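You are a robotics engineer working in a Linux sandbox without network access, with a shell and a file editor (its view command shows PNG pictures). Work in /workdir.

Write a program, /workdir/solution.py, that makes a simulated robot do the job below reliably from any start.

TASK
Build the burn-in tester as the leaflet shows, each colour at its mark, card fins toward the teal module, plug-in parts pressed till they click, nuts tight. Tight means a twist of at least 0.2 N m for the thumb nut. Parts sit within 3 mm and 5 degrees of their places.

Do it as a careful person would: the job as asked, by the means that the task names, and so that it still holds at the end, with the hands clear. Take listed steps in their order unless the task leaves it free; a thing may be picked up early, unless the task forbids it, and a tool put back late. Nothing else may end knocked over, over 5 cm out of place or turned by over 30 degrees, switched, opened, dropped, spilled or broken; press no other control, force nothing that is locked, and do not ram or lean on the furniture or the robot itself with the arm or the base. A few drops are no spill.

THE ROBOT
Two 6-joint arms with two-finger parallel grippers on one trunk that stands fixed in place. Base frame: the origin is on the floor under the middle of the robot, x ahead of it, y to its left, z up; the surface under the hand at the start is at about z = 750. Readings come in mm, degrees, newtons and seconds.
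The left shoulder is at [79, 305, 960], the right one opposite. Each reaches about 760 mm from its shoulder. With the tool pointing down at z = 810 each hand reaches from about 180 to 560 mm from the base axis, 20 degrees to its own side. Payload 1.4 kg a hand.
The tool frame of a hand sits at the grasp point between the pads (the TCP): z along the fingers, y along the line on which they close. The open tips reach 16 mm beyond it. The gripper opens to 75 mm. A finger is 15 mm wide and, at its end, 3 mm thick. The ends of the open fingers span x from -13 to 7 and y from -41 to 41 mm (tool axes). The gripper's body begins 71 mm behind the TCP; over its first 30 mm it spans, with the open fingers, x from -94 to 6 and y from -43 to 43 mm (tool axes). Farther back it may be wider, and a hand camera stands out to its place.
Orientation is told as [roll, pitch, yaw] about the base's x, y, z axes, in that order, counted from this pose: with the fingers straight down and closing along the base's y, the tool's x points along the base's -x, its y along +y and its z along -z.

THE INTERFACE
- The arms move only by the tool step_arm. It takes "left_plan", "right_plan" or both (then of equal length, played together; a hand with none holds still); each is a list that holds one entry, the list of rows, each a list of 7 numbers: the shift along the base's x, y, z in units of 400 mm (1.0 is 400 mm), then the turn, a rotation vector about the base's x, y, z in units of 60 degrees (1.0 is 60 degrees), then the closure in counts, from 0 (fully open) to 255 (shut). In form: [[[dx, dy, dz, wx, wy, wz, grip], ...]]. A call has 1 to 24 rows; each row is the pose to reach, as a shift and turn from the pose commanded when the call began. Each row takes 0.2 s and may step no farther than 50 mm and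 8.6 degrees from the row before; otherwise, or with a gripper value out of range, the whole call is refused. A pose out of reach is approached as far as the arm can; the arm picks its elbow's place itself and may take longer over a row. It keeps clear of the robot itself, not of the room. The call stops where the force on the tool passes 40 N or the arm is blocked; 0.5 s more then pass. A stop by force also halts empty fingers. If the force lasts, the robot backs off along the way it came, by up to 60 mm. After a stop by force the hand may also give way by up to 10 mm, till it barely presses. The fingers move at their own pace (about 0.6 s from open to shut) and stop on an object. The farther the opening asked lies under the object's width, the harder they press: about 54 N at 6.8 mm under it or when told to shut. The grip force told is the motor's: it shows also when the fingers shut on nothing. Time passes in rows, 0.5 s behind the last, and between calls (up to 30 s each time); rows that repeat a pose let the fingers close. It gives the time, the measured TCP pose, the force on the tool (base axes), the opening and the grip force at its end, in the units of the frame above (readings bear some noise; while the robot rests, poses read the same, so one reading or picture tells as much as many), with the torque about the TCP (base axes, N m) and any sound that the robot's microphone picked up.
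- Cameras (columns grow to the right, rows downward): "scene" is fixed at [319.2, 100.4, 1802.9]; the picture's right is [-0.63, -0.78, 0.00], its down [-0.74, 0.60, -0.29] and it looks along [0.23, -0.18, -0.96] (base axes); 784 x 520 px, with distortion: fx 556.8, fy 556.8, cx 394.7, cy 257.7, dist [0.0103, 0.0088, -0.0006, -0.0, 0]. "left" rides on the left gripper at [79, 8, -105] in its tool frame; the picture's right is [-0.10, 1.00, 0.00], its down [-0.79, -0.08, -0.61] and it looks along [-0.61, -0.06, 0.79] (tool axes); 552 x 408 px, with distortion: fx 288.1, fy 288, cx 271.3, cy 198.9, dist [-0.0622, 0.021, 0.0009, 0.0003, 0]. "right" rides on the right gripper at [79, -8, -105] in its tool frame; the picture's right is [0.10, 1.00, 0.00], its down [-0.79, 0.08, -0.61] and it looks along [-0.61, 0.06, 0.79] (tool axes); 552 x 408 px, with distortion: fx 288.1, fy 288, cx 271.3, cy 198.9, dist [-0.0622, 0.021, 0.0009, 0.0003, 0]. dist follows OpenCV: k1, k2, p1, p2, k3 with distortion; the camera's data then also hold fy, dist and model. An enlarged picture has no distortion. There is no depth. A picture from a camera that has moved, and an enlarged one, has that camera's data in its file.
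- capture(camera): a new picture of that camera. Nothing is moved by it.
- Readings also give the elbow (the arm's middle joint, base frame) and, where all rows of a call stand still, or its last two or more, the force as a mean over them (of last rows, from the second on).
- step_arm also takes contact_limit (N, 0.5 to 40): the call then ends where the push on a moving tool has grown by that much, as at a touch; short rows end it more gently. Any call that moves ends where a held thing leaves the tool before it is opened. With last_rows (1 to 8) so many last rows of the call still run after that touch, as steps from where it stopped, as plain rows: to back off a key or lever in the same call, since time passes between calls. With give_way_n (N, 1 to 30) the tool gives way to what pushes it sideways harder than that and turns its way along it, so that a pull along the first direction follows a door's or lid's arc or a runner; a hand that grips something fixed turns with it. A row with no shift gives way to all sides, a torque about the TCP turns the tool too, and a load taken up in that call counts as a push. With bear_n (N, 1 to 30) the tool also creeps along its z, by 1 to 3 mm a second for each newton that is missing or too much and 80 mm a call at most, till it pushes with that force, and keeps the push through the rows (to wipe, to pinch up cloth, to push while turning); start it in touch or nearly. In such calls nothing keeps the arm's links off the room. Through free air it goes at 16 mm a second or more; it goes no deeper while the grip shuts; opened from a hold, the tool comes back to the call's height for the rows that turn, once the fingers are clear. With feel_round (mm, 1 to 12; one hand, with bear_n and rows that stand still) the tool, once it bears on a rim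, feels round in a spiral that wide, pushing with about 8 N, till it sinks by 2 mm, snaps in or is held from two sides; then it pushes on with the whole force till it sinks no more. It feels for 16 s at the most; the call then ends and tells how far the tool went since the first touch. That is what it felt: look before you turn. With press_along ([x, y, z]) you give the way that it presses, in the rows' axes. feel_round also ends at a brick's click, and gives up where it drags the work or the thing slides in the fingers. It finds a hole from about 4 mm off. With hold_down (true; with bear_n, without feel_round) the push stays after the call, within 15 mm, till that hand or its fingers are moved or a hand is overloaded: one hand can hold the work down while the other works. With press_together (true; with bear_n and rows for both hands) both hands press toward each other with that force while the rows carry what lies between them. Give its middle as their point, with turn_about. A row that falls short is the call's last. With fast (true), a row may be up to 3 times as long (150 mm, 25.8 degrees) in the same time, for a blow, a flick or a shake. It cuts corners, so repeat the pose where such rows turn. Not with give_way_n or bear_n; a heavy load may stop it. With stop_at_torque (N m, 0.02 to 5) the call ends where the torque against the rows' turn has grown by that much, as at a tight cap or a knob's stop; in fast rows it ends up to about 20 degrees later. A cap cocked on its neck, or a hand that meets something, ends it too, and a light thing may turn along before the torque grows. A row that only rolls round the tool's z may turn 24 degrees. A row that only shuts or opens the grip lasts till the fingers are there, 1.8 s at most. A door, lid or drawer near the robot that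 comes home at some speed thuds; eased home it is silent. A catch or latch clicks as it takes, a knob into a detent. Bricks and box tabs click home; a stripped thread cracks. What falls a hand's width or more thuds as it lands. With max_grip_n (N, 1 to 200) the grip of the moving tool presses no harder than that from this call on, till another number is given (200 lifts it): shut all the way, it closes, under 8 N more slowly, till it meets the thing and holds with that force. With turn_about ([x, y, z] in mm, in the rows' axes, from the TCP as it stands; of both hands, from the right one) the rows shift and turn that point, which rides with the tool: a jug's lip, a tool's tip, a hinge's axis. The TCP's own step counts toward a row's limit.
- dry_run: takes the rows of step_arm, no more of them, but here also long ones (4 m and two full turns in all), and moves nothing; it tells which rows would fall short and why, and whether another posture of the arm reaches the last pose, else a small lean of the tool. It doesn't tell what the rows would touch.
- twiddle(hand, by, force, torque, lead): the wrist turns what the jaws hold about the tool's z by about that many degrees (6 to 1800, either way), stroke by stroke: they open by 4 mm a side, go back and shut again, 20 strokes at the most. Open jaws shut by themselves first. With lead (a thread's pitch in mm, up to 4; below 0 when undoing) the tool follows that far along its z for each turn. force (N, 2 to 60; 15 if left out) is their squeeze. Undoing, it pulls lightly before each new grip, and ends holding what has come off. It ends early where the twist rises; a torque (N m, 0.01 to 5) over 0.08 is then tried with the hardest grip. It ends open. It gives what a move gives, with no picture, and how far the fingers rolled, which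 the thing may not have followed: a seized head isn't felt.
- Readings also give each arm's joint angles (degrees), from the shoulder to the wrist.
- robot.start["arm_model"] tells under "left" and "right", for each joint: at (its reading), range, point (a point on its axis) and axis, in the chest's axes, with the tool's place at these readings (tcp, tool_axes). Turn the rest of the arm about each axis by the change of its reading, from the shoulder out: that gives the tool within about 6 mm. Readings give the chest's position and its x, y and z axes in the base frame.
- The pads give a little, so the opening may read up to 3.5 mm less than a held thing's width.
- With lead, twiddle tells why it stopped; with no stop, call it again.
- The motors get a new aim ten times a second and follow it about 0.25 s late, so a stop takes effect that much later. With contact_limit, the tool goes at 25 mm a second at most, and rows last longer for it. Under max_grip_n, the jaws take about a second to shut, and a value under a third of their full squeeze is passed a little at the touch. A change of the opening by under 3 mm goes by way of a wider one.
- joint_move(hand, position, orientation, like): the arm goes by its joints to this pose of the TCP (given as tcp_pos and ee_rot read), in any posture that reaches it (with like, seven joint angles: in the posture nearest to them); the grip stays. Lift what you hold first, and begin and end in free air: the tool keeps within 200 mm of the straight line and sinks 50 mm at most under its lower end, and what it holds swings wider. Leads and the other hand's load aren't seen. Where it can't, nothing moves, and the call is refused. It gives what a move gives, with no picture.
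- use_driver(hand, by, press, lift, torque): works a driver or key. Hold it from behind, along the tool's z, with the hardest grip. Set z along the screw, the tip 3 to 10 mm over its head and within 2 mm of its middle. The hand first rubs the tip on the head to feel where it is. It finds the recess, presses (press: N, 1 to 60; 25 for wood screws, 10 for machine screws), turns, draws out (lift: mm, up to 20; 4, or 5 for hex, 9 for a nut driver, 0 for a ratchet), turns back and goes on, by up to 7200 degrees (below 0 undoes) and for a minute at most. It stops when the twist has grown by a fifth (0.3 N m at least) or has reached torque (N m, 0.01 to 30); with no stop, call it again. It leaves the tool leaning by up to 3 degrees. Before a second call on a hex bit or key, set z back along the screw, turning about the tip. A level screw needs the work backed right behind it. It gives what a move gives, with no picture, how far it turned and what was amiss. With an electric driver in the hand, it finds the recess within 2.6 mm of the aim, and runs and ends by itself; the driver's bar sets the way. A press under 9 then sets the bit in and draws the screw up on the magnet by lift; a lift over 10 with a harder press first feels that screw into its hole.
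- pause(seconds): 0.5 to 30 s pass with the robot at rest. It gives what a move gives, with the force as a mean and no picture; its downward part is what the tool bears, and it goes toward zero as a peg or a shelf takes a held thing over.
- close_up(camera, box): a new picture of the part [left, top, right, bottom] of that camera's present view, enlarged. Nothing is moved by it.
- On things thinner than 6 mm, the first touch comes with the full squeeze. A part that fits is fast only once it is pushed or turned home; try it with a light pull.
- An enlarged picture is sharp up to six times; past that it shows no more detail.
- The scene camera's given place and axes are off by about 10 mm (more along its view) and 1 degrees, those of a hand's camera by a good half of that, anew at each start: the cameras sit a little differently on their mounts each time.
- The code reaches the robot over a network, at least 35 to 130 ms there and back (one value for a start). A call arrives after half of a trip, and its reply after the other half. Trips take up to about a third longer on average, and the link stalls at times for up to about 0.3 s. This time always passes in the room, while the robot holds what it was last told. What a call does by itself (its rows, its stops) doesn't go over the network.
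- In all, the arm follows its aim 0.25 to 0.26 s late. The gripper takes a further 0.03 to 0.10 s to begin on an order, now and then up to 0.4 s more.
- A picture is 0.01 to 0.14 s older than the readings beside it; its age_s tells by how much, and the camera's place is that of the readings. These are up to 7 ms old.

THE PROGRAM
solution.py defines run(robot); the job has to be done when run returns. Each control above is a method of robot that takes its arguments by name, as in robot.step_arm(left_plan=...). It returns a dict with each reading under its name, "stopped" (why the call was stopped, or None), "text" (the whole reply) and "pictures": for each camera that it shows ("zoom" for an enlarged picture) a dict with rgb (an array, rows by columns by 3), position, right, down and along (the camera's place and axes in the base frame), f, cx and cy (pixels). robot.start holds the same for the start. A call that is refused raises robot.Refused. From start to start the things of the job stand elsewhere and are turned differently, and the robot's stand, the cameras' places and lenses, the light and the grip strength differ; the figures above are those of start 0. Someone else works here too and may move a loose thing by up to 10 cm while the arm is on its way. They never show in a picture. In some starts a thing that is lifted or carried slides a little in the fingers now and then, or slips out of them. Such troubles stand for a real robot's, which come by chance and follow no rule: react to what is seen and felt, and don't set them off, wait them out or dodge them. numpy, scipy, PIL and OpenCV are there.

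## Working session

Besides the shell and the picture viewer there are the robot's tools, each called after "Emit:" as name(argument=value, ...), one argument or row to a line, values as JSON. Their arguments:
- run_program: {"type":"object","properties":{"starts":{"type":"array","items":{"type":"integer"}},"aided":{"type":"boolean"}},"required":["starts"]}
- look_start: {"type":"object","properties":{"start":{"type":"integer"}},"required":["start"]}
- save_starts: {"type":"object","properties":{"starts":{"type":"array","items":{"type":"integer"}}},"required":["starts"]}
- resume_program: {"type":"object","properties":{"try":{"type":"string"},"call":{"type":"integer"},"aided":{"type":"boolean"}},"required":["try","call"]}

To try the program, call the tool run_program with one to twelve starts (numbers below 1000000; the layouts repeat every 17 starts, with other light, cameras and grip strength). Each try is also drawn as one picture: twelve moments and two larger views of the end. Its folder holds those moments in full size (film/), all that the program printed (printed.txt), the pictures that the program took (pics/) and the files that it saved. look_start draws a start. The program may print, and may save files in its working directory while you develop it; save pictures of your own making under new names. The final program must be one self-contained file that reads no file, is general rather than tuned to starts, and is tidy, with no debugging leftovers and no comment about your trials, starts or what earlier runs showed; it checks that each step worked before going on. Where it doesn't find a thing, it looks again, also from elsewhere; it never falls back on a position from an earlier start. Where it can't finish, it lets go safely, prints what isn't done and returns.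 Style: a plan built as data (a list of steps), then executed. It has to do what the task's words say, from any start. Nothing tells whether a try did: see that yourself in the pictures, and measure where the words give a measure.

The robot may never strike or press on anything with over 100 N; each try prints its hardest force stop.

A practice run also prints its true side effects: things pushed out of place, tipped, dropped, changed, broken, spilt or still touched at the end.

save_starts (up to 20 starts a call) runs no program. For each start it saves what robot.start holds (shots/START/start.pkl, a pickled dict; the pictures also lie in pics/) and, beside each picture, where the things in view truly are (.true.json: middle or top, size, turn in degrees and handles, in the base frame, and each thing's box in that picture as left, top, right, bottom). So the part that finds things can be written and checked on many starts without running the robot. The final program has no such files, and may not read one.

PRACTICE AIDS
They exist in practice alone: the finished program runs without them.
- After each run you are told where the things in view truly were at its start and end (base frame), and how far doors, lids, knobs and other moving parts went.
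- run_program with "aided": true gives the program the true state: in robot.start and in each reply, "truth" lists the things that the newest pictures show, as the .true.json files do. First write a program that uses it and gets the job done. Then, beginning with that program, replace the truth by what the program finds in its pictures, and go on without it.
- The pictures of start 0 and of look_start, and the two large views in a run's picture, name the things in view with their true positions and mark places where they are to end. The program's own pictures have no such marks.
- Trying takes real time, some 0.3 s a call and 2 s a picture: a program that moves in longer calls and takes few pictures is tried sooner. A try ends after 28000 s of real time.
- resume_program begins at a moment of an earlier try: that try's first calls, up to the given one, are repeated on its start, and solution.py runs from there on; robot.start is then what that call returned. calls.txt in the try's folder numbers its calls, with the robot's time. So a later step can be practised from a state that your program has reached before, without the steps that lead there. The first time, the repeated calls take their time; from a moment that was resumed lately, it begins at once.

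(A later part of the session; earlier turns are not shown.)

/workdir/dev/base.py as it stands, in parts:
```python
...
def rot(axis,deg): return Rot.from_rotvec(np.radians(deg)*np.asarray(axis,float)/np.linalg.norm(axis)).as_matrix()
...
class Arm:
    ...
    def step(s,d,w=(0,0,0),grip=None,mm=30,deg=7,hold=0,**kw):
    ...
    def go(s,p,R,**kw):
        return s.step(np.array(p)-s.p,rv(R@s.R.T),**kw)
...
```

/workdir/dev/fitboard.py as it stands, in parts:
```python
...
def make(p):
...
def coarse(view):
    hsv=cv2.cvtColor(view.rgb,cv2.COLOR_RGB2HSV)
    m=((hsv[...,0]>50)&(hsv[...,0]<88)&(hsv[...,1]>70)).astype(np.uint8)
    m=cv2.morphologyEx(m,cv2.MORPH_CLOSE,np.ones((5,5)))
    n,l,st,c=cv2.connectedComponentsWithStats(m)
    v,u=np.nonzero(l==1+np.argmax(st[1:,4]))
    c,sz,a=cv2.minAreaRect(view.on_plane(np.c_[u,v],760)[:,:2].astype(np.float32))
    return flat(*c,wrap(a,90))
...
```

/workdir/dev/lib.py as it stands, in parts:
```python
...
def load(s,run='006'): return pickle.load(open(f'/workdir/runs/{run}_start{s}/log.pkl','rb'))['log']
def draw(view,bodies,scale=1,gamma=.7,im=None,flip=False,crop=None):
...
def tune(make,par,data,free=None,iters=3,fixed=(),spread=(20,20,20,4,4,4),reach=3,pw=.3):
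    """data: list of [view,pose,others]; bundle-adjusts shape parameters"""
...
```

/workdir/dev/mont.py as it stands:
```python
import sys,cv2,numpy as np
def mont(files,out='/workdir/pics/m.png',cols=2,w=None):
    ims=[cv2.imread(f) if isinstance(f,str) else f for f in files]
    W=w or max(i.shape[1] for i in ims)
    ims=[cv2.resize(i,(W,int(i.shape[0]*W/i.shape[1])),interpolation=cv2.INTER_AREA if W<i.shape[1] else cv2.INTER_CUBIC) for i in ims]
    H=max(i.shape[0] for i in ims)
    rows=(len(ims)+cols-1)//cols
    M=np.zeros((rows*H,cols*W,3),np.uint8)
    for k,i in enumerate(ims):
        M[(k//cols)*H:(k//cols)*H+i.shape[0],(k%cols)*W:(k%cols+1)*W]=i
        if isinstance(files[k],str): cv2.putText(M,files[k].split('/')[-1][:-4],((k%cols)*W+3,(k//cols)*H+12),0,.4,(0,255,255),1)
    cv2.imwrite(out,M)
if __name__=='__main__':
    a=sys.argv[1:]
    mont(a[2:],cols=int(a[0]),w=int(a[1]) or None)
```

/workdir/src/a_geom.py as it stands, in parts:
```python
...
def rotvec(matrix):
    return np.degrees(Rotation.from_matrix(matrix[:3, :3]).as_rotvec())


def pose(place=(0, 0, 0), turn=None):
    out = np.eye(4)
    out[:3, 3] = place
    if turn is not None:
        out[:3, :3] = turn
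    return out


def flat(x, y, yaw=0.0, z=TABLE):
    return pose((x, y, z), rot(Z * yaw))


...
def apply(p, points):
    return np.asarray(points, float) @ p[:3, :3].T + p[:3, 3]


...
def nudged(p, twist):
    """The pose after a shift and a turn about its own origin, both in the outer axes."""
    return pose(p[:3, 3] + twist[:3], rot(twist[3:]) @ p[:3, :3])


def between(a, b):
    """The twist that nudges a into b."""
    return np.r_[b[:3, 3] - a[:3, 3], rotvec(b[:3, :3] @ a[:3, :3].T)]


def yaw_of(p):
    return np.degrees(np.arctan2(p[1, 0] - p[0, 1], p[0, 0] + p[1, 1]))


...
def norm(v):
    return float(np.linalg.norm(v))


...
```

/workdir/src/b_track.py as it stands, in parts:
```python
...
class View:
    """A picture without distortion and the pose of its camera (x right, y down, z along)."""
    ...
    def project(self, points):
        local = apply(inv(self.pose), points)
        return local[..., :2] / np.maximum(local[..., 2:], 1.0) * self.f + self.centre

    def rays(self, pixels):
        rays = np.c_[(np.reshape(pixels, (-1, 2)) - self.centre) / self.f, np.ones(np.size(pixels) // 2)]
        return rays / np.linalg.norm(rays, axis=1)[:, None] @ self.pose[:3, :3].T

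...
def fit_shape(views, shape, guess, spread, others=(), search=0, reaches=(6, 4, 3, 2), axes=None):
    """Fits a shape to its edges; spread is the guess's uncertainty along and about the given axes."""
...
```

View /workdir/pics/m.png

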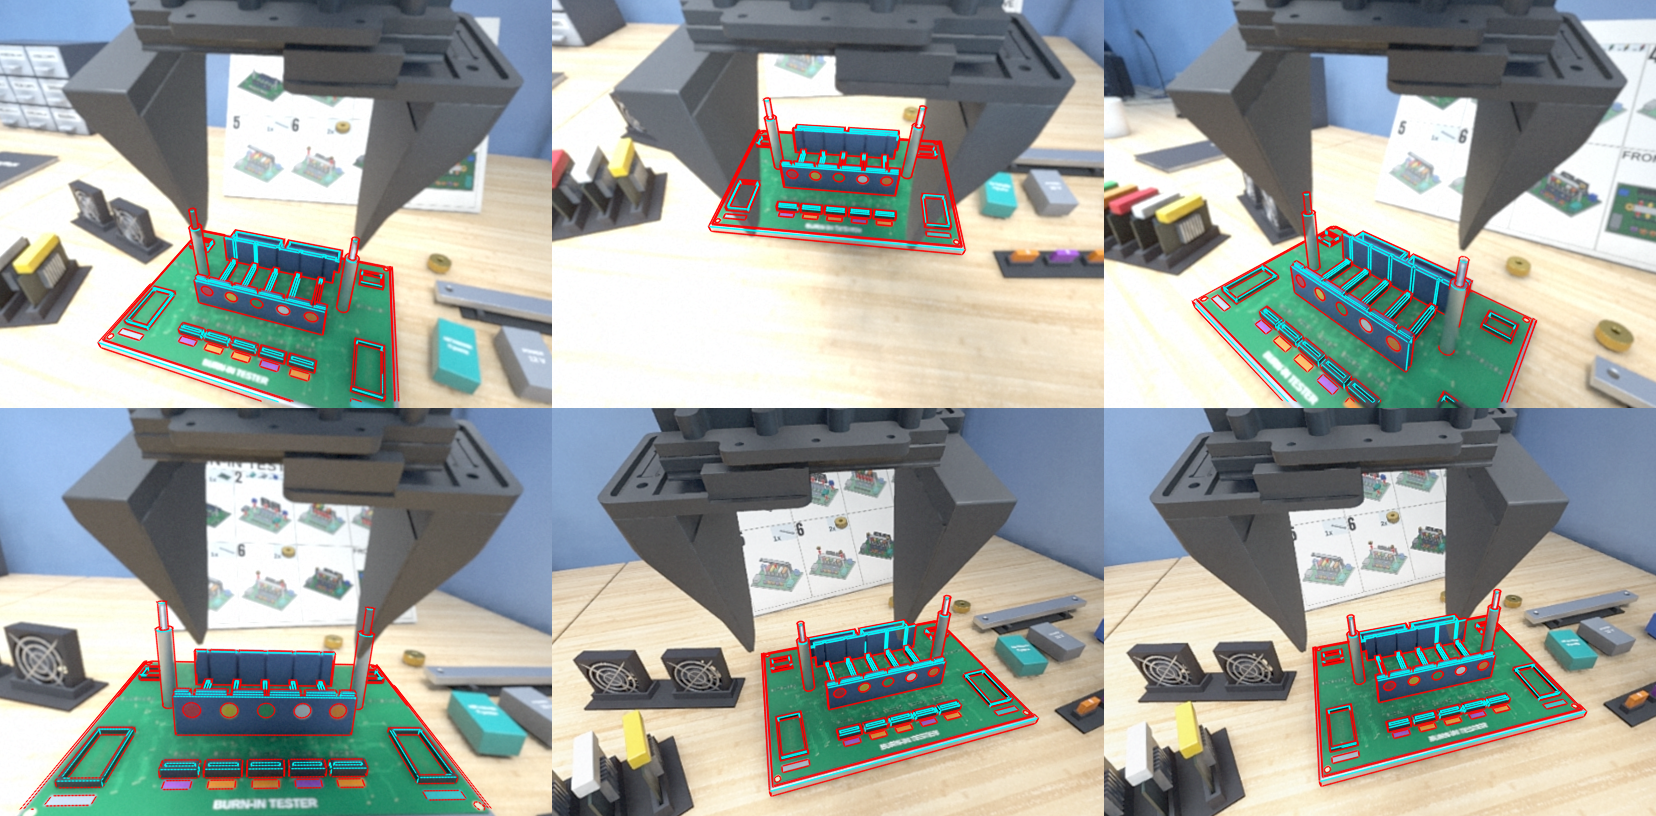

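```bash
cd /workdir/dev; cat > fitboard2.py <<'EOF'
from fitboard import *
data,hand=pickle.load(open('board.pkl','rb'))
S=make(par)
good=[h for h in hand if fit_shape([h[0]],S,h[1],(20,20,20,4,4,4),reaches=(3,2,2)).share>.69]
print(len(good))
p=tune(make,par,data*2+good,iters=5,fixed=('pitch','zp','sx'))
pickle.dump(p,open('boardpar.pkl','wb'))
S=make(p)
for d in data: print(between(flat(0,0),d[1]))
cv2.imwrite('../pics/m.png',draw(data[3][0],[(S,data[3][1])],2))
EOF
python3 fitboard2.py
```

```text
17
rms [0.55 0.4  0.52 0.41 0.55 0.4  0.52 0.41 0.49 0.53 0.51 0.48 0.47 0.55 0.6  0.59 0.57 0.59 0.54 0.53 0.59 0.52 0.52 0.49 0.5 ]
{'L': 176.96, 'W': 257.81, 'zb': 9.03, 'pl': 172.62, 'pw': 252.01, 'zp': 9.6, 'gx': 81.76, 'gy': 121.77, 'gr': 2.49, 'rx': 57.95, 'ry': 105.86, 'rl': 18.84, 'rw': 25.02, 'rwall': 1.78, 'rz': 15.52, 'mx': -44.72, 'my': 105.89, 'ml': 45.05, 'mw': 25.05, 'mwall': 2.07, 'mz': 15.1, 'fx': 70.76, 'fy': 35.91, 'fl': 22.22, 'fw': 66.84, 'fwall': 2.72, 'fz': 25.47, 'sx': 12, 'sl': 53.31, 'sw': 6.52, 'swall': 1.86, 'sz': 16.69, 'pitch': 26.0, 'dotz': 30.5, 'dotr': 6.06, 'raf': -24.7, 'rat': 2.35, 'raw': 127.92, 'raz': 42.75, 'tf': -18.02, 'tz': 44.26, 'tg': 3.06, 'tc': 2.0, 'brb': 49.78, 'ux': -57.69, 'ul': 8.16, 'uw': 22.13, 'uwall': 3.02, 'uz': 17.19, 'px': 12.1, 'py': 79.0, 'pr': 5.42, 'pz': 76.25, 'sr': 2.66, 'stz': 95.34, 'kx': -74.52, 'kl': 6.31, 'kw': 24.29, 'vx': -65.5, 'vl': 5.67, 'vw': 16.49}
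[615.15 -57.76   0.98  -0.2    0.25  -0.04]
[ 567.71 -101.35    8.86   -0.16    0.51    0.27]
[583.49 -97.99   9.85   0.22  -1.07   0.11]
[ 568.3  -102.36   -1.96   -0.1    -0.26   -0.31]
```

View /workdir/pics/m.png

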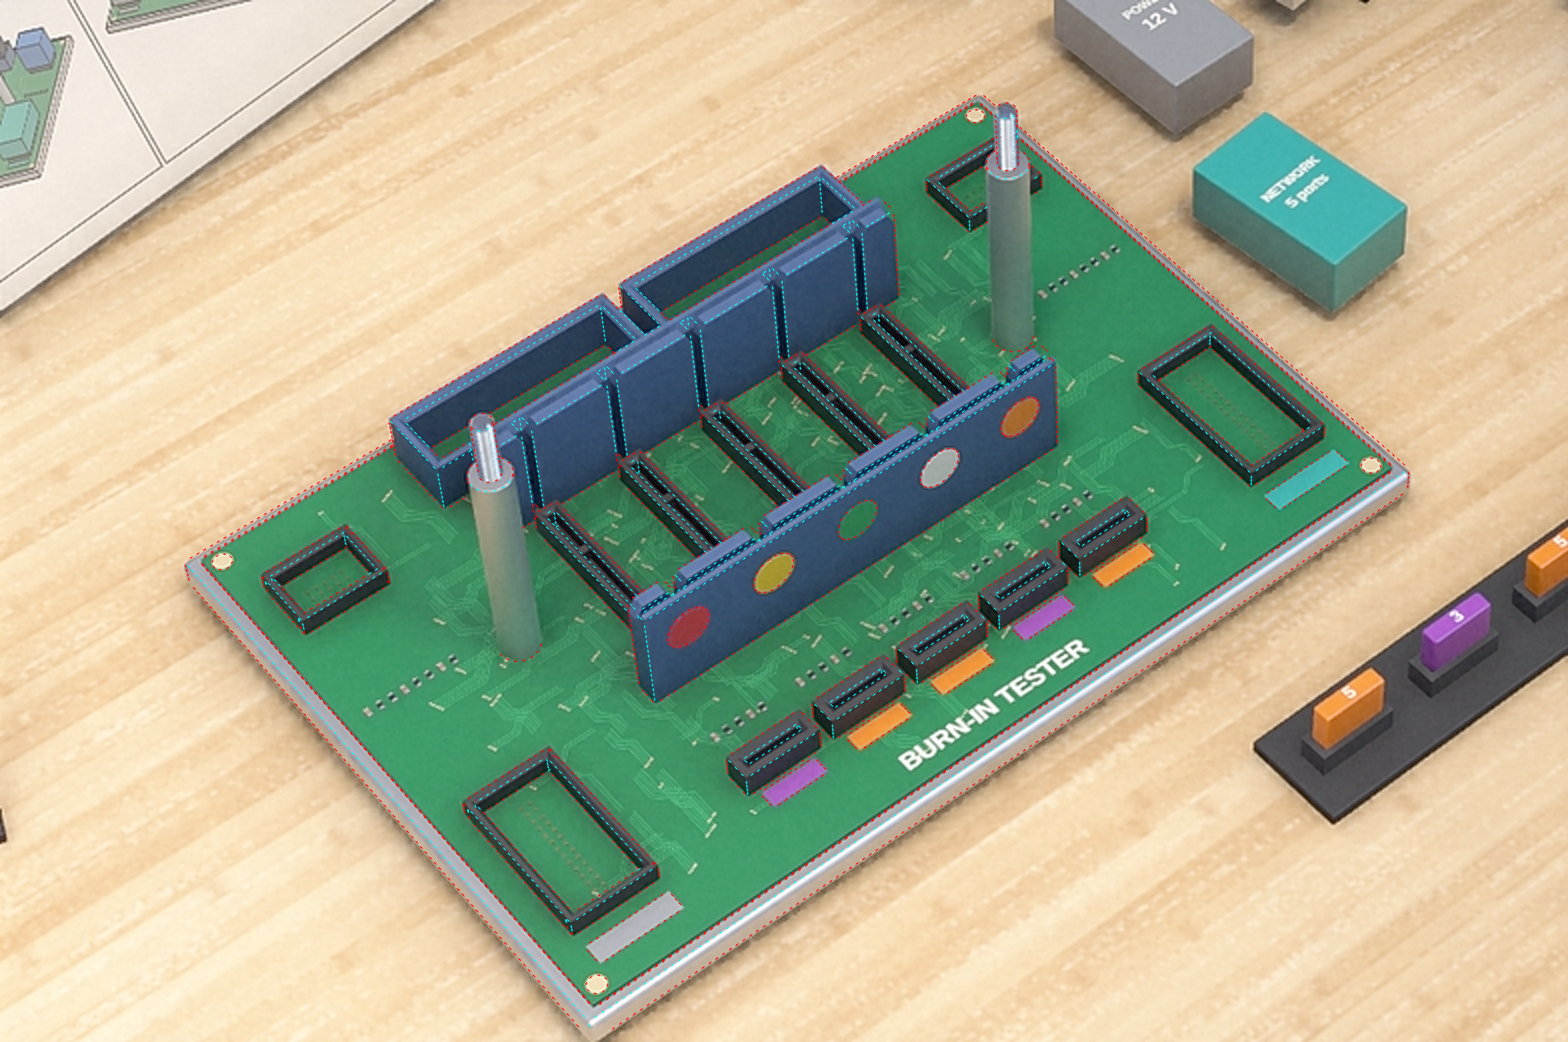

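```bash
cd /workdir
cat > src/d_kin.py <<'EOF'

# ---------------------------------------------------------------- kinematics

JOINTS = [0, 1, 3, 4, 5, 6]


class Chain:
    """Forward and closed-form inverse kinematics of one arm."""

    def __init__(self, model, chest):
        self.at = np.array(model['at'])[JOINTS]
        self.range = np.array(model['range'])[JOINTS]
        self.points = np.array(model['point'])[JOINTS] + chest
        self.axes = np.array(model['axis'])[JOINTS]
        self.axes /= np.linalg.norm(self.axes, axis=1)[:, None]
        u, _, v = np.linalg.svd(np.array(model['tool_axes']).T)
        self.tool = pose(np.array(model['tcp']) + chest, u @ v)
        tool, points, axes = self.forward([0, 0, 90, 0, 90, 0])
        self.base, self.shoulder = points[0, :2], np.array([points[1, 0] - points[0, 0], points[1, 2]])
        self.upper = points[2, 2] - points[1, 2]
        forearm = (points[3] - points[2])[[0, 2]]
        self.lower, self.kink = norm(forearm), np.degrees(np.arctan2(forearm[1], forearm[0]))
        self.wrist = points[4, 0] - points[3, 0]
        self.wrist_in_tool = apply(inv(tool), (points[4, 0], points[3, 1], points[3, 2]))
        self.signs = np.sign([axes[0, 2], axes[4, 2], axes[5, 0]])

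    def forward(self, angles):
        """The tool's pose, and a point on and the direction of each joint's axis."""
        turn, shift = np.eye(3), np.zeros(3)
        points, axes = np.zeros((2, 6, 3))
        for i in range(6):
            points[i], axes[i] = turn @ self.points[i] + shift, turn @ self.axes[i]
            turn = turn @ rot(self.axes[i] * (angles[i] - self.at[i]))
            shift = points[i] - turn @ self.points[i]
        return pose(shift, turn) @ self.tool, points, axes

    def inverse(self, tool):
        """Joint angles, and the room left (mm of stretch or degrees of range; negative: unreachable)."""
        centre = apply(tool, self.wrist_in_tool)
        heading = np.degrees(np.arctan2(centre[1] - self.base[1], centre[0] - self.base[0]))
        local = rot(-Z * heading) @ tool[:3, :3]
        pitch = np.arctan2(-local[2, 2], local[0, 2])
        swing = np.degrees(np.arcsin(np.clip(local[1, 2], -1, 1)))
        rest = rot(-Z * swing) @ rot(-Y * np.degrees(pitch)) @ local
        roll = np.degrees(np.arctan2(rest[2, 1], rest[1, 1]))
        out = norm(centre[:2] - self.base) - self.shoulder[0] - self.wrist * np.cos(pitch)
        up = centre[2] - self.shoulder[1] + self.wrist * np.sin(pitch)
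        span = np.hypot(out, up)
        bend = np.arccos(np.clip((span ** 2 - self.upper ** 2 - self.lower ** 2) / (2 * self.upper * self.lower), -1, 1))
        lift = np.degrees(np.arctan2(out, up) - np.arctan2(self.lower * np.sin(bend), self.upper + self.lower * np.cos(bend)))
        elbow = np.degrees(bend) + self.kink
        angles = np.array([heading * self.signs[0], lift, elbow, np.degrees(pitch) - lift - elbow + 90,
                           90 + swing * self.signs[1], roll * self.signs[2]])
        room = min(self.upper + self.lower - span, 4 * (angles - self.range[:, 0]).min(),
                   4 * (self.range[:, 1] - angles).min())
        return angles, room

    def jacobian(self, angles, point=None):
        """Twist of the tool (at point) for one degree of each joint."""
        tool, points, axes = self.forward(angles)
        point = tool[:3, 3] if point is None else point
        return np.r_[np.radians(np.cross(axes, point - points)).T, axes.T]

EOF
cd dev; python3 - <<'EOF'
from lib import *
d=pickle.load(open('../shots/0/start.pkl','rb'))
for h in('left','right'):
    c=Chain(d['arm_model'][h],np.array([0,0,960.]))
    for q in([10,40,70,30,110,50],[-30,10,100,70,60,-80]):
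        print(c.inverse(c.forward(q)[0]))
    print(c.wrist_in_tool,c.upper,c.lower,c.kink,c.wrist,c.shoulder)
EOF
cat > e4.py <<'EOF'
import sys;sys.path.insert(0,'/workdir/dev')
from fitboard import *
from base import Arm as A0
def run(robot):
    A={h:A0(robot,h) for h in ('right','left')}
    log=[];rng=np.random.default_rng(1)
    def keep(tag,r,a=None):
        for k,p in r['pictures'].items():
            log.append(dict(tag=tag,pic=p,read=None if a is None else {k:v for k,v in a.r.items() if k not in('pictures','text','truth')},h=a and a.h))
        return View(p)
    def zoom(tag,v,P,a=None):
        u=v.project(P);return keep(tag,robot.close_up(camera='scene',box=[max(0,int(u[:,0].min())),max(0,int(u[:,1].min())),min(784,int(u[:,0].max())),min(520,int(u[:,1].max()))]),a)
    A['left'].go([200,400,960],aim(10,0));A['right'].go([200,-360,960],aim(-10,0))
    sv=keep('scene',robot.capture(camera='scene'));g=coarse(sv);c=g[:3,3]
    S=make(par);zoom('zboard',sv,apply(g,S.corners))
    for h,s in (('right',-1),('left',1)):
        a=A[h];ch=Chain(robot.start['arm_model'][h],np.array([0,0,960.]));n=0
        while n<22:
            p=np.array([rng.uniform(330,580),c[1]+rng.uniform(-160,160),rng.uniform(870,950)]);R=aim(rng.uniform(-70,70),rng.uniform(0,40))
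            T=pose(p,R)
            if ch.inverse(T)[1]<12: continue
            cam=p+R@[79,0,-105];d=R.T@(c+[0,0,20]-cam);d/=norm(d)
            if cam[2]<890 or d@np.array([-.4,0,.92])<np.cos(np.radians(17)) or norm(cam-c)>330: continue
            if norm(rotvec(R@a.R.T))>100: continue
            a.go(p,R,mm=45,deg=8);keep('board',robot.capture(camera=h),a);n+=1
            if n in(5,15):
                for d in([4,0,0],[-4,0,0],[0,4,0],[0,-4,0],[0,0,4],[0,0,-4]):
                    a.step(np.array(d)*3);a.go(p,R);keep('board',robot.capture(camera=h),a)
        a.go([300,s*300,960],aim(0,0),mm=45)
        keep('fing',robot.close_up(camera=h,box=[160,100,384,266]),a)
        if h=='right':
            for R,gr in((aim(20,80),0),(aim(20,80),255),(aim(20,80)@rot([0,0,80]),255)):
                a.go([520,-120,1050],R,mm=45,grip=gr,hold=2);zoom('hand',sv,apply(pose(a.p,a.R),[[i,j,k] for i in(-70,70) for j in(-60,60) for k in(-110,20)]),a)
        a.go([200,s*380,960],aim(0,0),mm=45,grip=255)
        keep('fing',robot.close_up(camera=h,box=[160,100,384,266]),a)
    pickle.dump(dict(log=log,start=robot.start),open('log.pkl','wb'))
EOF
cp e4.py ../solution.py
```

```text
(array([ 10.  ,  39.98,  70.03,  29.99, 109.99,  50.  ]), np.float64(60.988572713851795))
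(array([-29.98,   9.98, 100.01,  70.  ,  60.  , -79.98]), np.float64(71.98326151196437))
[ -44.01    0.   -166.34] 264.0158112771478 252.28017949487588 13.751721211289638 73.98075041906935 [ 20.03 960.  ]
(array([ 10.01,  40.02,  69.97,  30.  , 110.  ,  50.01]), np.float64(60.86730186121906))
(array([-30.01,  10.03,  99.97,  70.  ,  60.  , -80.01]), np.float64(71.98558378640638))
[ -43.94    0.   -166.34] 264.0276409032872 252.16605546690445 13.746900835144046 73.98291292915462 [ 19.99 960.  ]
```

Emit:
run_program(
  starts=[0,11,8],
)

```text
start 0: the program ran to its end; ended at 139 s after 178 calls; force stops 0; side effects: none; picture: runs/007_start0/film.png
truly, at the start (base frame, mm): retaining bar middle [696.0, -336.0, 766.0], turned -83.0 degrees; fan cartridge middle [590.0, 283.0, 784.0], turned -56.0 degrees; fan cartridge middle [643.0, 203.0, 784.0], turned -56.0 degrees; plug-in relay middle [554.0, -280.0, 767.0], turned -127.0 degrees; plug-in relay middle [562.0, -387.0, 767.0], turned -125.0 degrees; power module middle [614.0, -304.0, 763.0], turned -98.0 degrees; network module middle [619.0, -240.0, 763.0], turned -76.0 degrees; red computer card middle [474.0, 170.0, 786.0], turned -90.0 degrees; yellow computer card middle [473.0, 106.0, 786.0], turned -90.0 degrees; green computer card middle [474.0, 234.0, 786.0], turned -90.0 degrees; white computer card middle [473.0, 138.0, 786.0], turned -90.0 degrees; orange computer card middle [474.0, 202.0, 786.0], turned -90.0 degrees; purple blade fuse middle [479.0, -288.0, 764.0], turned -109.0 degrees; orange blade fuse middle [491.0, -254.0, 764.0], turned -109.0 degrees; orange blade fuse middle [467.0, -322.0, 764.0], turned -109.0 degrees; purple blade fuse middle [444.0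, -391.0, 764.0], turned -109.0 degrees
truly, at the end (base frame, mm): retaining bar middle [696.0, -336.0, 766.0], turned -83.0 degrees; fan cartridge middle [590.0, 283.0, 784.0], turned -56.0 degrees; fan cartridge middle [643.0, 203.0, 784.0], turned -56.0 degrees; plug-in relay middle [554.0, -280.0, 767.0], turned -127.0 degrees; plug-in relay middle [562.0, -387.0, 767.0], turned -125.0 degrees; power module middle [614.0, -304.0, 763.0], turned -98.0 degrees; network module middle [619.0, -240.0, 763.0], turned -76.0 degrees; red computer card middle [474.0, 170.0, 786.0], turned -90.0 degrees; yellow computer card middle [473.0, 106.0, 786.0], turned -90.0 degrees; green computer card middle [474.0, 234.0, 786.0], turned -90.0 degrees; white computer card middle [473.0, 138.0, 786.0], turned -90.0 degrees; orange computer card middle [474.0, 202.0, 786.0], turned -90.0 degrees; purple blade fuse middle [479.0, -288.0, 764.0], turned -109.0 degrees; orange blade fuse middle [491.0, -254.0, 764.0], turned -109.0 degrees; orange blade fuse middle [467.0, -322.0, 764.0], turned -109.0 degrees; purple blade fuse middle [444.0, -391.0, 764.0], turned -109.0 degrees

start 11: the program ran to its end; ended at 137 s after 178 calls; force stops 0; side effects: none; picture: runs/007_start11/film.png
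truly, at the start (base frame, mm): retaining bar middle [655.0, -404.0, 766.0], turned -81.0 degrees; fan cartridge middle [691.0, 224.0, 784.0], turned -110.0 degrees; fan cartridge middle [658.0, 134.0, 784.0], turned -110.0 degrees; plug-in relay middle [579.0, -401.0, 767.0], turned -77.0 degrees; plug-in relay middle [522.0, -491.0, 767.0], turned -99.0 degrees; power module middle [645.0, -278.0, 763.0], turned -88.0 degrees; network module middle [568.0, -265.0, 763.0], turned -83.0 degrees; red computer card middle [495.0, 191.0, 786.0], turned -106.0 degrees; yellow computer card middle [477.0, 129.0, 786.0], turned -106.0 degrees; green computer card middle [512.0, 253.0, 786.0], turned -106.0 degrees; white computer card middle [486.0, 160.0, 786.0], turned -106.0 degrees; orange computer card middle [503.0, 222.0, 786.0], turned -106.0 degrees; purple blade fuse middle [435.0, -200.0, 764.0], turned -89.0 degrees; orange blade fuse middle [435.0, -164.0, 764.0], turned -89.0 degrees; orange blade fuse middle [435.0, -236.0, 764.0], turned -89.0 degrees; purple blade fuse middle [436.0, -308.0, 764.0], turned -89.0 degrees
truly, at the end (base frame, mm): retaining bar middle [655.0, -404.0, 766.0], turned -81.0 degrees; fan cartridge middle [691.0, 224.0, 784.0], turned -110.0 degrees; fan cartridge middle [658.0, 134.0, 784.0], turned -110.0 degrees; plug-in relay middle [579.0, -401.0, 767.0], turned -77.0 degrees; plug-in relay middle [522.0, -491.0, 767.0], turned -99.0 degrees; power module middle [645.0, -278.0, 763.0], turned -88.0 degrees; network module middle [568.0, -265.0, 763.0], turned -83.0 degrees; red computer card middle [495.0, 191.0, 786.0], turned -106.0 degrees; yellow computer card middle [477.0, 129.0, 786.0], turned -106.0 degrees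; green computer card middle [512.0, 253.0, 786.0], turned -106.0 degrees; white computer card middle [486.0, 160.0, 786.0], turned -106.0 degrees; orange computer card middle [503.0, 222.0, 786.0], turned -106.0 degrees; purple blade fuse middle [435.0, -200.0, 764.0], turned -89.0 degrees; orange blade fuse middle [435.0, -164.0, 764.0], turned -89.0 degrees; orange blade fuse middle [435.0, -236.0, 764.0], turned -89.0 degrees; purple blade fuse middle [436.0, -308.0, 764.0], turned -89.0 degrees

start 8: the program ran to its end; ended at 137 s after 178 calls; force stops 0; side effects: none; picture: runs/007_start8/film.png
truly, at the start (base frame, mm): retaining bar middle [636.0, -362.0, 766.0], turned -88.0 degrees; fan cartridge middle [645.0, 189.0, 784.0], turned -105.0 degrees; fan cartridge middle [620.0, 96.0, 784.0], turned -105.0 degrees; plug-in relay middle [563.0, -420.0, 767.0], turned -98.0 degrees; plug-in relay middle [574.0, -499.0, 767.0], turned -116.0 degrees; power module middle [570.0, -336.0, 763.0], turned -86.0 degrees; network module middle [561.0, -277.0, 763.0], turned -98.0 degrees; red computer card middle [500.0, 182.0, 786.0], turned -68.0 degrees; yellow computer card middle [524.0, 123.0, 786.0], turned -68.0 degrees; green computer card middle [475.0, 241.0, 786.0], turned -68.0 degrees; white computer card middle [512.0, 153.0, 786.0], turned -68.0 degrees; orange computer card middle [488.0, 212.0, 786.0], turned -68.0 degrees; purple blade fuse middle [483.0, -316.0, 764.0], turned -84.0 degrees; orange blade fuse middle [479.0, -281.0, 764.0], turned -84.0 degrees; orange blade fuse middle [487.0, -352.0, 764.0], turned -84.0 degrees; purple blade fuse middle [495.0, -424.0, 764.0], turned -84.0 degrees
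truly, at the end (base frame, mm): retaining bar middle [636.0, -362.0, 766.0], turned -88.0 degrees; fan cartridge middle [645.0, 189.0, 784.0], turned -105.0 degrees; fan cartridge middle [620.0, 96.0, 784.0], turned -105.0 degrees; plug-in relay middle [563.0, -420.0, 767.0], turned -98.0 degrees; plug-in relay middle [574.0, -499.0, 767.0], turned -116.0 degrees; power module middle [570.0, -336.0, 763.0], turned -86.0 degrees; network module middle [561.0, -277.0, 763.0], turned -98.0 degrees; red computer card middle [500.0, 182.0, 786.0], turned -68.0 degrees; yellow computer card middle [524.0, 123.0, 786.0], turned -68.0 degrees; green computer card middle [475.0, 241.0, 786.0], turned -68.0 degrees; white computer card middle [512.0, 153.0, 786.0], turned -68.0 degrees; orange computer card middle [488.0, 212.0, 786.0], turned -68.0 degrees; purple blade fuse middle [483.0, -316.0, 764.0], turned -84.0 degrees; orange blade fuse middle [479.0, -281.0, 764.0], turned -84.0 degrees; orange blade fuse middle [487.0, -352.0, 764.0], turned -84.0 degrees; purple blade fuse middle [495.0, -424.0, 764.0], turned -84.0 degrees
```

```bash
cd /workdir/dev; cat > cal1.py <<'EOF'
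from fitboard import *
S=make(pickle.load(open('boardpar.pkl','rb')))
out={}
for s in (0,8,11):
    D=pickle.load(open(f'../runs/007_start{s}/log.pkl','rb'));L=D['log']
    v=View(L[1]['pic']);g=fit_shape([v],S,coarse(v),(10,10,20,2,2,3),search=12,reaches=(8,6,4,3,2)).pose
    B=flat(g[0,3],g[1,3],yaw_of(g));rng=np.random.default_rng(0)
    for h in('right','left'):
        E=np.eye(4);rows=[]
        for l in L:
            if l['tag']!='board' or l['h']!=h: continue
            v=View(l['pic']);r=l['read'];T=pose(r[h+'_tcp_pos'],Rotation.from_euler('xyz',r[h+'_ee_rot'],degrees=True).as_matrix()@DOWN)
            best=None
            for k in range(14):
                gg=T@inv(E)@inv(T)@B
                if k: gg=nudged(gg,rng.normal(size=6)*[6,6,6,2,2,2])
                f=fit_shape([v],S,gg,(15,15,15,3,3,3),search=30,reaches=(12,9,6,4,3,2))
                if best is None or f.share>best.share: best=f
                if best.share>.62: break
            f=fit_shape([v],S,best.pose,(15,15,15,3,3,3),reaches=(3,2,2,2))
            if f.share>.55:
                E=inv(T)@B@inv(f.pose)@T
                rows.append(dict(T=T,q=np.array(r[h+'_joint angles'])[JOINTS],cam=v.pose,fit=f.pose,info=f.information,share=f.share,F=r[h+'_contact_force'],tq=r[h+'_torque']))
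        out[s,h]=dict(rows=rows,B=B,model=D['start']['arm_model'][h]);print(s,h,len(rows),np.round([r['share'] for r in rows],2)[::3])
pickle.dump(out,open('cal1.pkl','wb'))
EOF
python3 cal1.py; cat > cal2.py <<'EOF'
from lib import *
from scipy.optimize import least_squares
out=pickle.load(open('cal1.pkl','rb'))
def grav(ch,q):
    T,P,A=ch.forward(q)
    coms=[(P[1]+P[2])/2,(P[2]+P[3])/2,P[3],apply(T,[-44,0,-100])];m=[1.2,1.0,.4,.9];first=[1,2,3,5]
    return np.array([sum(mm*9.81e-3*np.cross(c-P[j],-Z)@A[j] for c,mm,f in zip(coms,m,first) if j<=f) for j in range(6)])
for (s,h),d in out.items():
    ch=Chain(d['model'],np.array([0,0,960.]));rows=d['rows']
    for r in rows: r['g']=grav(ch,r['q']);r['q']=ch.inverse(r['T'])[0]
    def res(x,mode):
        B=nudged(d['B'],np.r_[x[0],x[1],x[2],0,0,x[3]]);M=nudged(np.eye(4),x[4:10]);o=[]
        for r in rows:
            dq=x[10:16]+(mode>0)*x[16:22]*r['g']+(mode>1)*x[22:28]*(r['q']-[0,45,70,40,90,0])/50
            T=ch.forward(r['q']+dq)[0]@inv(ch.forward(r['q'])[0])@r['T']
            cam=T@M@inv(r['T'])@r['cam'];true=B@inv(r['fit'])@r['cam']
            tt=true@inv(r['cam'])@r['T']@inv(M)
            o.append(between(T,tt)*[1,1,1,4,4,4])
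        return np.r_[np.ravel(o),x[:4]/[30,30,3,3],x[4:10]/[10,10,10,2,2,2],x[10:16]/10,x[16:22]/3,x[22:]/5]
    for mode in(0,1,2):
        o=least_squares(res,np.zeros(28),args=(mode,));e=o.fun[:6*len(rows)].reshape(-1,6)/[1,1,1,4,4,4]
        print(s,h,mode,'rms',e.std(0))
        if mode==1: print('    B',o.x[:4],'M',o.x[4:10],'dq',o.x[10:16],'g',o.x[16:22]);e1=e
    if (s,h)==(0,'right'): print(e1[3:12])
EOF
python3 cal2.py
```

```text
0 right 34 [0.94 0.79 0.78 0.78 0.8  0.92 0.84 0.77 0.77 0.9  0.92 0.77]
0 left 34 [0.83 0.92 0.9  0.89 0.94 0.91 0.86 0.87 0.91 0.79 0.92 0.91]
8 right 34 [0.88 0.86 0.78 0.79 0.79 0.84 0.92 0.86 0.87 0.88 0.86 0.7 ]
8 left 34 [0.85 0.87 0.81 0.81 0.88 0.93 0.89 0.78 0.79 0.94 0.83 0.86]
11 right 34 [0.86 0.84 0.8  0.8  0.75 0.8  0.84 0.84 0.84 0.85 0.78 0.66]
11 left 34 [0.87 0.83 0.81 0.83 0.88 0.82 0.86 0.86 0.88 0.86 0.75 0.89]
0 right 0 rms [0.58 0.93 0.75 0.08 0.08 0.12]
0 right 1 rms [0.57 0.93 0.74 0.08 0.08 0.12]
    B [ 0.45  5.13  4.   -0.5 ] M [ 1.01  1.59 -0.08  0.4  -0.87 -0.14] dq [ 0.23  0.07  0.3   2.4   0.95 -2.15] g [ 0.    0.01 -0.13  0.52  0.24 -0.  ]
0 right 2 rms [0.51 0.91 0.66 0.08 0.09 0.12]
[[-0.2  -0.98 -0.49  0.1   0.01 -0.09]
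 [ 0.01 -0.99 -0.36  0.16  0.02 -0.17]
 [-0.1  -1.02 -1.49 -0.12  0.14 -0.14]
 [-0.82  1.74 -0.16  0.01 -0.04  0.29]
 [-1.03  1.67 -0.82  0.01  0.03  0.22]
 [ 0.29 -0.8  -0.72 -0.01 -0.02 -0.06]
 [-0.06 -0.27 -0.08  0.03 -0.03  0.07]
 [-0.07 -0.32 -0.56  0.   -0.    0.01]
 [-0.7   1.02 -0.12 -0.08  0.1   0.04]]
0 left 0 rms [0.76 0.9  0.51 0.08 0.06 0.13]
0 left 1 rms [0.72 0.9  0.42 0.09 0.06 0.13]
    B [-3.2   6.14  3.74 -0.35] M [ 6.53 -1.22  0.16 -0.46 -0.37  0.14] dq [ 0.51 -0.16  3.8   1.82  0.98 -2.49] g [-0.    0.02 -0.75  1.23  0.22 -0.  ]
0 left 2 rms [0.6  0.84 0.42 0.07 0.07 0.12]
8 right 0 rms [0.53 1.14 0.96 0.14 0.09 0.17]
8 right 1 rms [0.51 1.11 0.9  0.13 0.09 0.17]
    B [-14.34  -2.18   4.64  -0.24] M [-0.44 -0.16 -2.09 -0.36 -0.12 -0.06] dq [-0.69 -0.89  2.7   0.33 -1.48 -1.65] g [-0.    0.04 -0.4   0.37 -0.5  -0.01]
8 right 2 rms [0.42 1.1  0.88 0.13 0.09 0.17]
8 left 0 rms [0.79 0.94 1.17 0.1  0.09 0.17]
8 left 1 rms [0.78 0.9  1.04 0.08 0.09 0.16]
    B [-8.83  2.91 -0.01  0.31] M [ 6.77 -2.85 -4.34 -0.75 -0.53  0.03] dq [-0.39 -1.05  4.38 -0.85  0.76 -0.1 ] g [ 0.    0.12 -0.8   1.72  0.77 -0.  ]
8 left 2 rms [0.8  0.91 0.7  0.07 0.1  0.15]
11 right 0 rms [0.65 1.05 0.44 0.08 0.08 0.13]
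11 right 1 rms [0.63 1.05 0.43 0.08 0.08 0.13]
    B [-6.37 -2.12  5.86 -0.05] M [11.01  2.01 -5.55 -0.09 -0.12  0.06] dq [ 0.25 -0.46  0.51  2.52  1.97 -0.09] g [-0.    0.02  0.01  0.18  0.1   0.  ]
11 right 2 rms [0.48 0.98 0.44 0.08 0.09 0.14]
11 left 0 rms [1.29 1.04 1.85 0.25 0.22 0.14]
11 left 1 rms [1.26 1.07 1.77 0.2  0.18 0.14]
    B [14.84 -8.62 -1.78 -0.16] M [-10.36   2.04  17.47  -0.09  -0.4   -0.59] dq [ 1.25 -0.2   6.52 -5.85  0.64  4.35] g [-0.   -0.03 -0.99  2.31  0.54 -0.  ]
11 left 2 rms [1.26 0.99 1.55 0.18 0.18 0.14]
```

```bash
cd /workdir/dev
python3 - <<'EOF'
from lib import *
ims=[]
for s in (8,):
    L=load(s,'007')
    for l in L:
        if l['tag']=='hand':
            v=View(l['pic']);r=l['read'];h='right';T=pose(r[h+'_tcp_pos'],Rotation.from_euler('xyz',r[h+'_ee_rot'],degrees=True).as_matrix()@DOWN)
            print(apply(inv(T),v.pose[:3,3]))
            # rectify on the tool plane facing the camera
            eye=apply(inv(T),v.pose[:3,3]);k=0 if abs(eye[0])>abs(eye[1]) else 1
            a,b=np.meshgrid(np.arange(-110,110,.4),np.arange(-160,40,.4))
            P=np.zeros(a.shape+(3,));P[...,1-k]=a;P[...,2]=b
            uv=v.project(apply(T,P)).astype(np.float32)
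            im=cv2.remap((255*(v.rgb/255.)**.5).astype(np.uint8)[...,::-1],uv[...,0],uv[...,1],cv2.INTER_CUBIC)
            for t in range(-100,101,20): cv2.line(im,(int((t+110)/.4),0),(int((t+110)/.4),499),(0,0,255) if t==0 else (0,200,255),1)
            for t in range(-160,41,20): cv2.line(im,(0,int((t+160)/.4)),(549,int((t+160)/.4)),(0,0,255) if t==0 else (0,200,255),1)
            ims.append(im)
for l in L:
    if l['tag']=='fing': ims.append((255*(l['pic']['rgb']/255.)**.6).astype(np.uint8)[::-1,::-1,::-1])
mont(ims[:6],cols=3)
EOF
```

```text
[-710.12  -37.48 -404.35]
[-715.24  -39.91 -400.63]
[-168.46  697.68 -398.05]
```

View /workdir/pics/m.png

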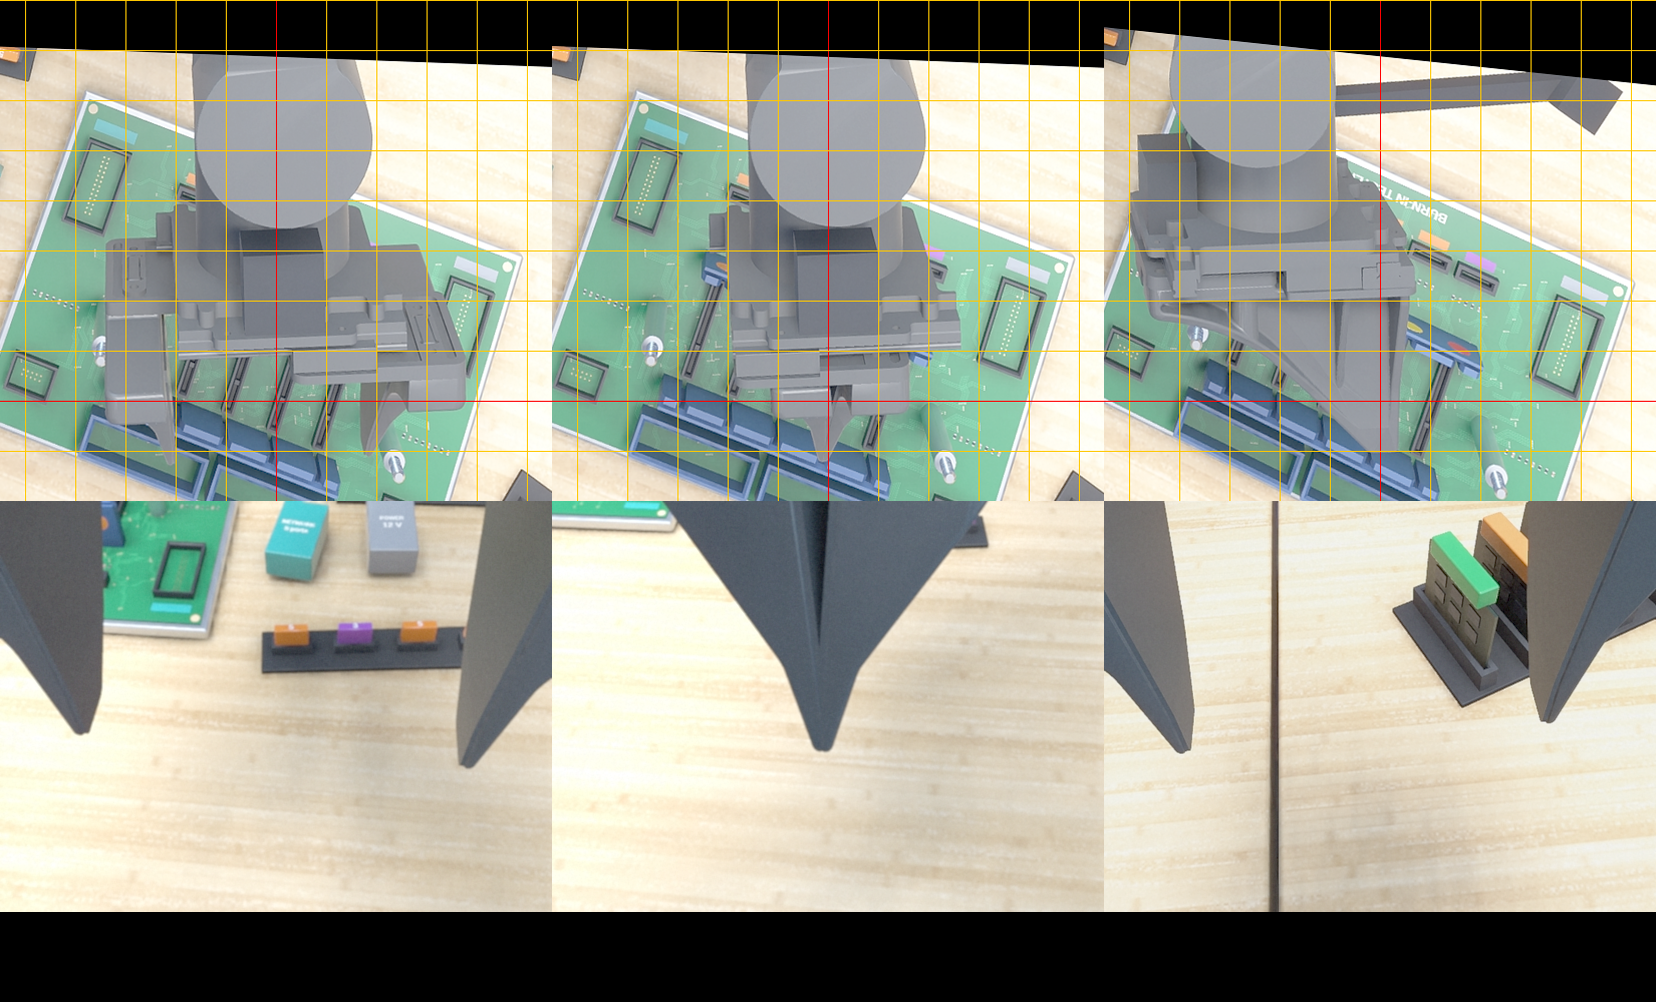

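```bash
cd /workdir/dev; cat >> lib.py <<'EOF'
def tool_of(r,h): return pose(r[h+'_tcp_pos'],Rotation.from_euler('xyz',r[h+'_ee_rot'],degrees=True).as_matrix()@DOWN)
EOF
cat > fing.py <<'EOF'
from lib import *
from scipy.optimize import least_squares
D=[]
for run,ss in(('007',(0,8,11)),('006',(0,3,8,11))):
    for s in ss:
        for l in load(s,run):
            if l['tag']!='fing':continue
            h=l['h'];v=View(l['pic']);v.pose=inv(tool_of(l['read'],h))@v.pose
            D.append(dict(key=(s,h),v=v,gap=l['read'][h+'_finger_gap']))
keys=sorted({d['key'] for d in D})
def contour(d):
    v=d['v'];g=v.smooth.sum(2)/3;bg=np.median(g[:60]);fg=np.percentile(g[-100:],15)
    m=cv2.morphologyEx((g<(bg+fg)/2).astype(np.uint8),cv2.MORPH_OPEN,np.ones((3,3)))
    c=np.concatenate([c[:,0] for c in cv2.findContours(m,cv2.RETR_EXTERNAL,cv2.CHAIN_APPROX_NONE)[0] if c[:,0,1].max()>400]).astype(float)
    return c
for d in D:
    v=d['v'];c=contour(d);top=c[np.argmin(c[:,1])]
    o=v.pose[:3,3];r=v.rays(c);P=o+r*((6-o[0])/r[:,0])[:,None]
    if d['gap']<3:
        z0=P[:,2].max();w=[]
        for dz in(.7,2,5,10,15,20,25,30,35,40,50):
            k=np.abs(P[:,2]-z0+dz)<.4
            w.append(np.ptp(P[k,1])/2 if k.any() else np.nan)
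        print(d['key'],d['gap'],'z0 %.1f'%z0,np.round(w,1))
    elif d['gap']>70:
        for s in(-1,1):
            k=np.sign(P[:,1])==s;Pk=P[k];ck=c[k];i=np.argmax(Pk[:,2]);tip=Pk[i]
            inner=(s*(Pk[:,1]-tip[1])<-1)&(ck[:,1]<ck[i,1]+170)
            r=v.rays(ck[inner]);Q=o+r*((tip[1]-s*.8-o[1])/r[:,1])[:,None];Q=Q[np.argsort(-Q[:,2])][::max(1,len(Q)//7)]
            print(d['key'],s,tip,' '.join('%.0f,%.0f'%(q[0],q[2]) for q in Q))
EOF
python3 fing.py
```

```text
(0, 'right') -1 [  6.   -39.92  16.73] -942678,1236709 -363,416 -94,142 -34,61 -17,20 -17,5 518,-585 19338,-22003
(0, 'right') 1 [ 6.   38.54 15.65] -348,429 -195,229 -158,146 -99,102 1,19 -12,14 -19,7 -25,-0
(0, 'right') 0.0 z0 15.5 [1.3 1.5 2.  2.9 3.8 4.6 5.5 6.9 7.4 6.9 8.7]
(0, 'left') -1 [  6.   -36.15   8.25] -193,171 -146,160 -166,135 -116,79 -35,48 -58,23 -8,11 -24,-9
(0, 'left') 1 [ 6.   62.39 97.38] 3,94 -7,92 -22,89 -34,86 1,83 -9,80 -21,78 -36,75
(0, 'left') 0.0 z0 7.8 [ 1.2  1.5  2.   2.9  2.9  3.7  4.5  2.3  2.3  2.1 20.7]
(8, 'right') -1 [  6.   -38.42  18.16] -21452,28342 -265,345 -97,121 -60,50 2,21 -13,14 448,-594
(8, 'right') 1 [ 6.   41.17 17.8 ] -384,509 -268,332 -106,105 -75,75 -34,28 -5,21 -12,15
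(8, 'right') 0.0 z0 18.8 [ 1.5  2.   2.6  3.4  4.3  5.2  6.   7.5  9.5 11.6 15.8]
(8, 'left') -1 [  6.   -33.78  13.25] -255,269 -131,161 -135,110 -33,59 -67,39 -47,30 -8,17
(8, 'left') 1 [  6.    31.36 108.53] 5,102 -19,98 -5,97 -43,97 -24,96 -33,76 -9,74 3,72
(8, 'left') 0.0 z0 125.6 [1.8 2.6 2.  1.6 0.  1.4 1.5 1.3 1.3 1.3 1.2]
(11, 'right') -1 [  6.   -35.95   2.75] -135568,191680 -408,499 -226,311 -6,2 -13,-5 -19,-14 560,-785
(11, 'right') 1 [ 6.   32.08  2.22] -287,415 -206,149 -55,61 -60,41 -72,32 -37,19 -24,5
(11, 'right') 0.0 z0 1.6 [ 1.5  1.7  2.3  3.1  4.1  5.   6.3  8.3 10.4 27.   nan]
(11, 'left') -1 [  6.   -58.68  24.08] -321,465 -246,269 -186,164 -120,116 -71,67 -4,37 -1,14 -17,-3
(11, 'left') 1 [  6.    31.7  106.83] -78,147 -52,135 -29,121 -51,110 -3,106 -31,100 -12,88 3,81
(11, 'left') 0.0 z0 127.7 [1.7 1.7 1.7 1.6 1.4 nan 1.5 1.4 1.5 1.4 1.2]
(0, 'right') 0.0 z0 15.8 [ 1.6  2.   2.6 18.7 19.3 19.7 19.1 14.6 12.7 14.3 15.7]
(0, 'left') 0.0 z0 15.5 [ 0.2  0.1  0.3 21.6 21.4 21.2 20.9 20.4 20.3 20.6 29.6]
(3, 'right') 0.0 z0 27.5 [ 1.7  2.   2.6  3.4  4.3  5.2  6.1 24.3 23.4 22.5 28.7]
(3, 'left') 0.0 z0 88.4 [1.4 1.4 1.4 1.4 1.4 1.4 1.4 1.2 1.2 1.1 1. ]
(8, 'right') 0.0 z0 18.2 [ 1.7  2.   2.5  3.6  4.3  5.2  6.1 14.1 29.4 36.1 24.4]
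(8, 'left') 0.0 z0 91.9 [1.6 1.5 1.5 1.5 1.6 1.4 1.5 1.3 1.2 1.2 1.1]
(11, 'right') 0.0 z0 2.1 [ 1.5  1.9  2.4 23.4 22.7 22.2  6.3  8.3 23.   5.8  nan]
(11, 'left') 0.0 z0 91.3 [1.6 1.6 1.6 1.6 1.4 1.3 1.3 1.2 1.2 1.2 1.1]
```

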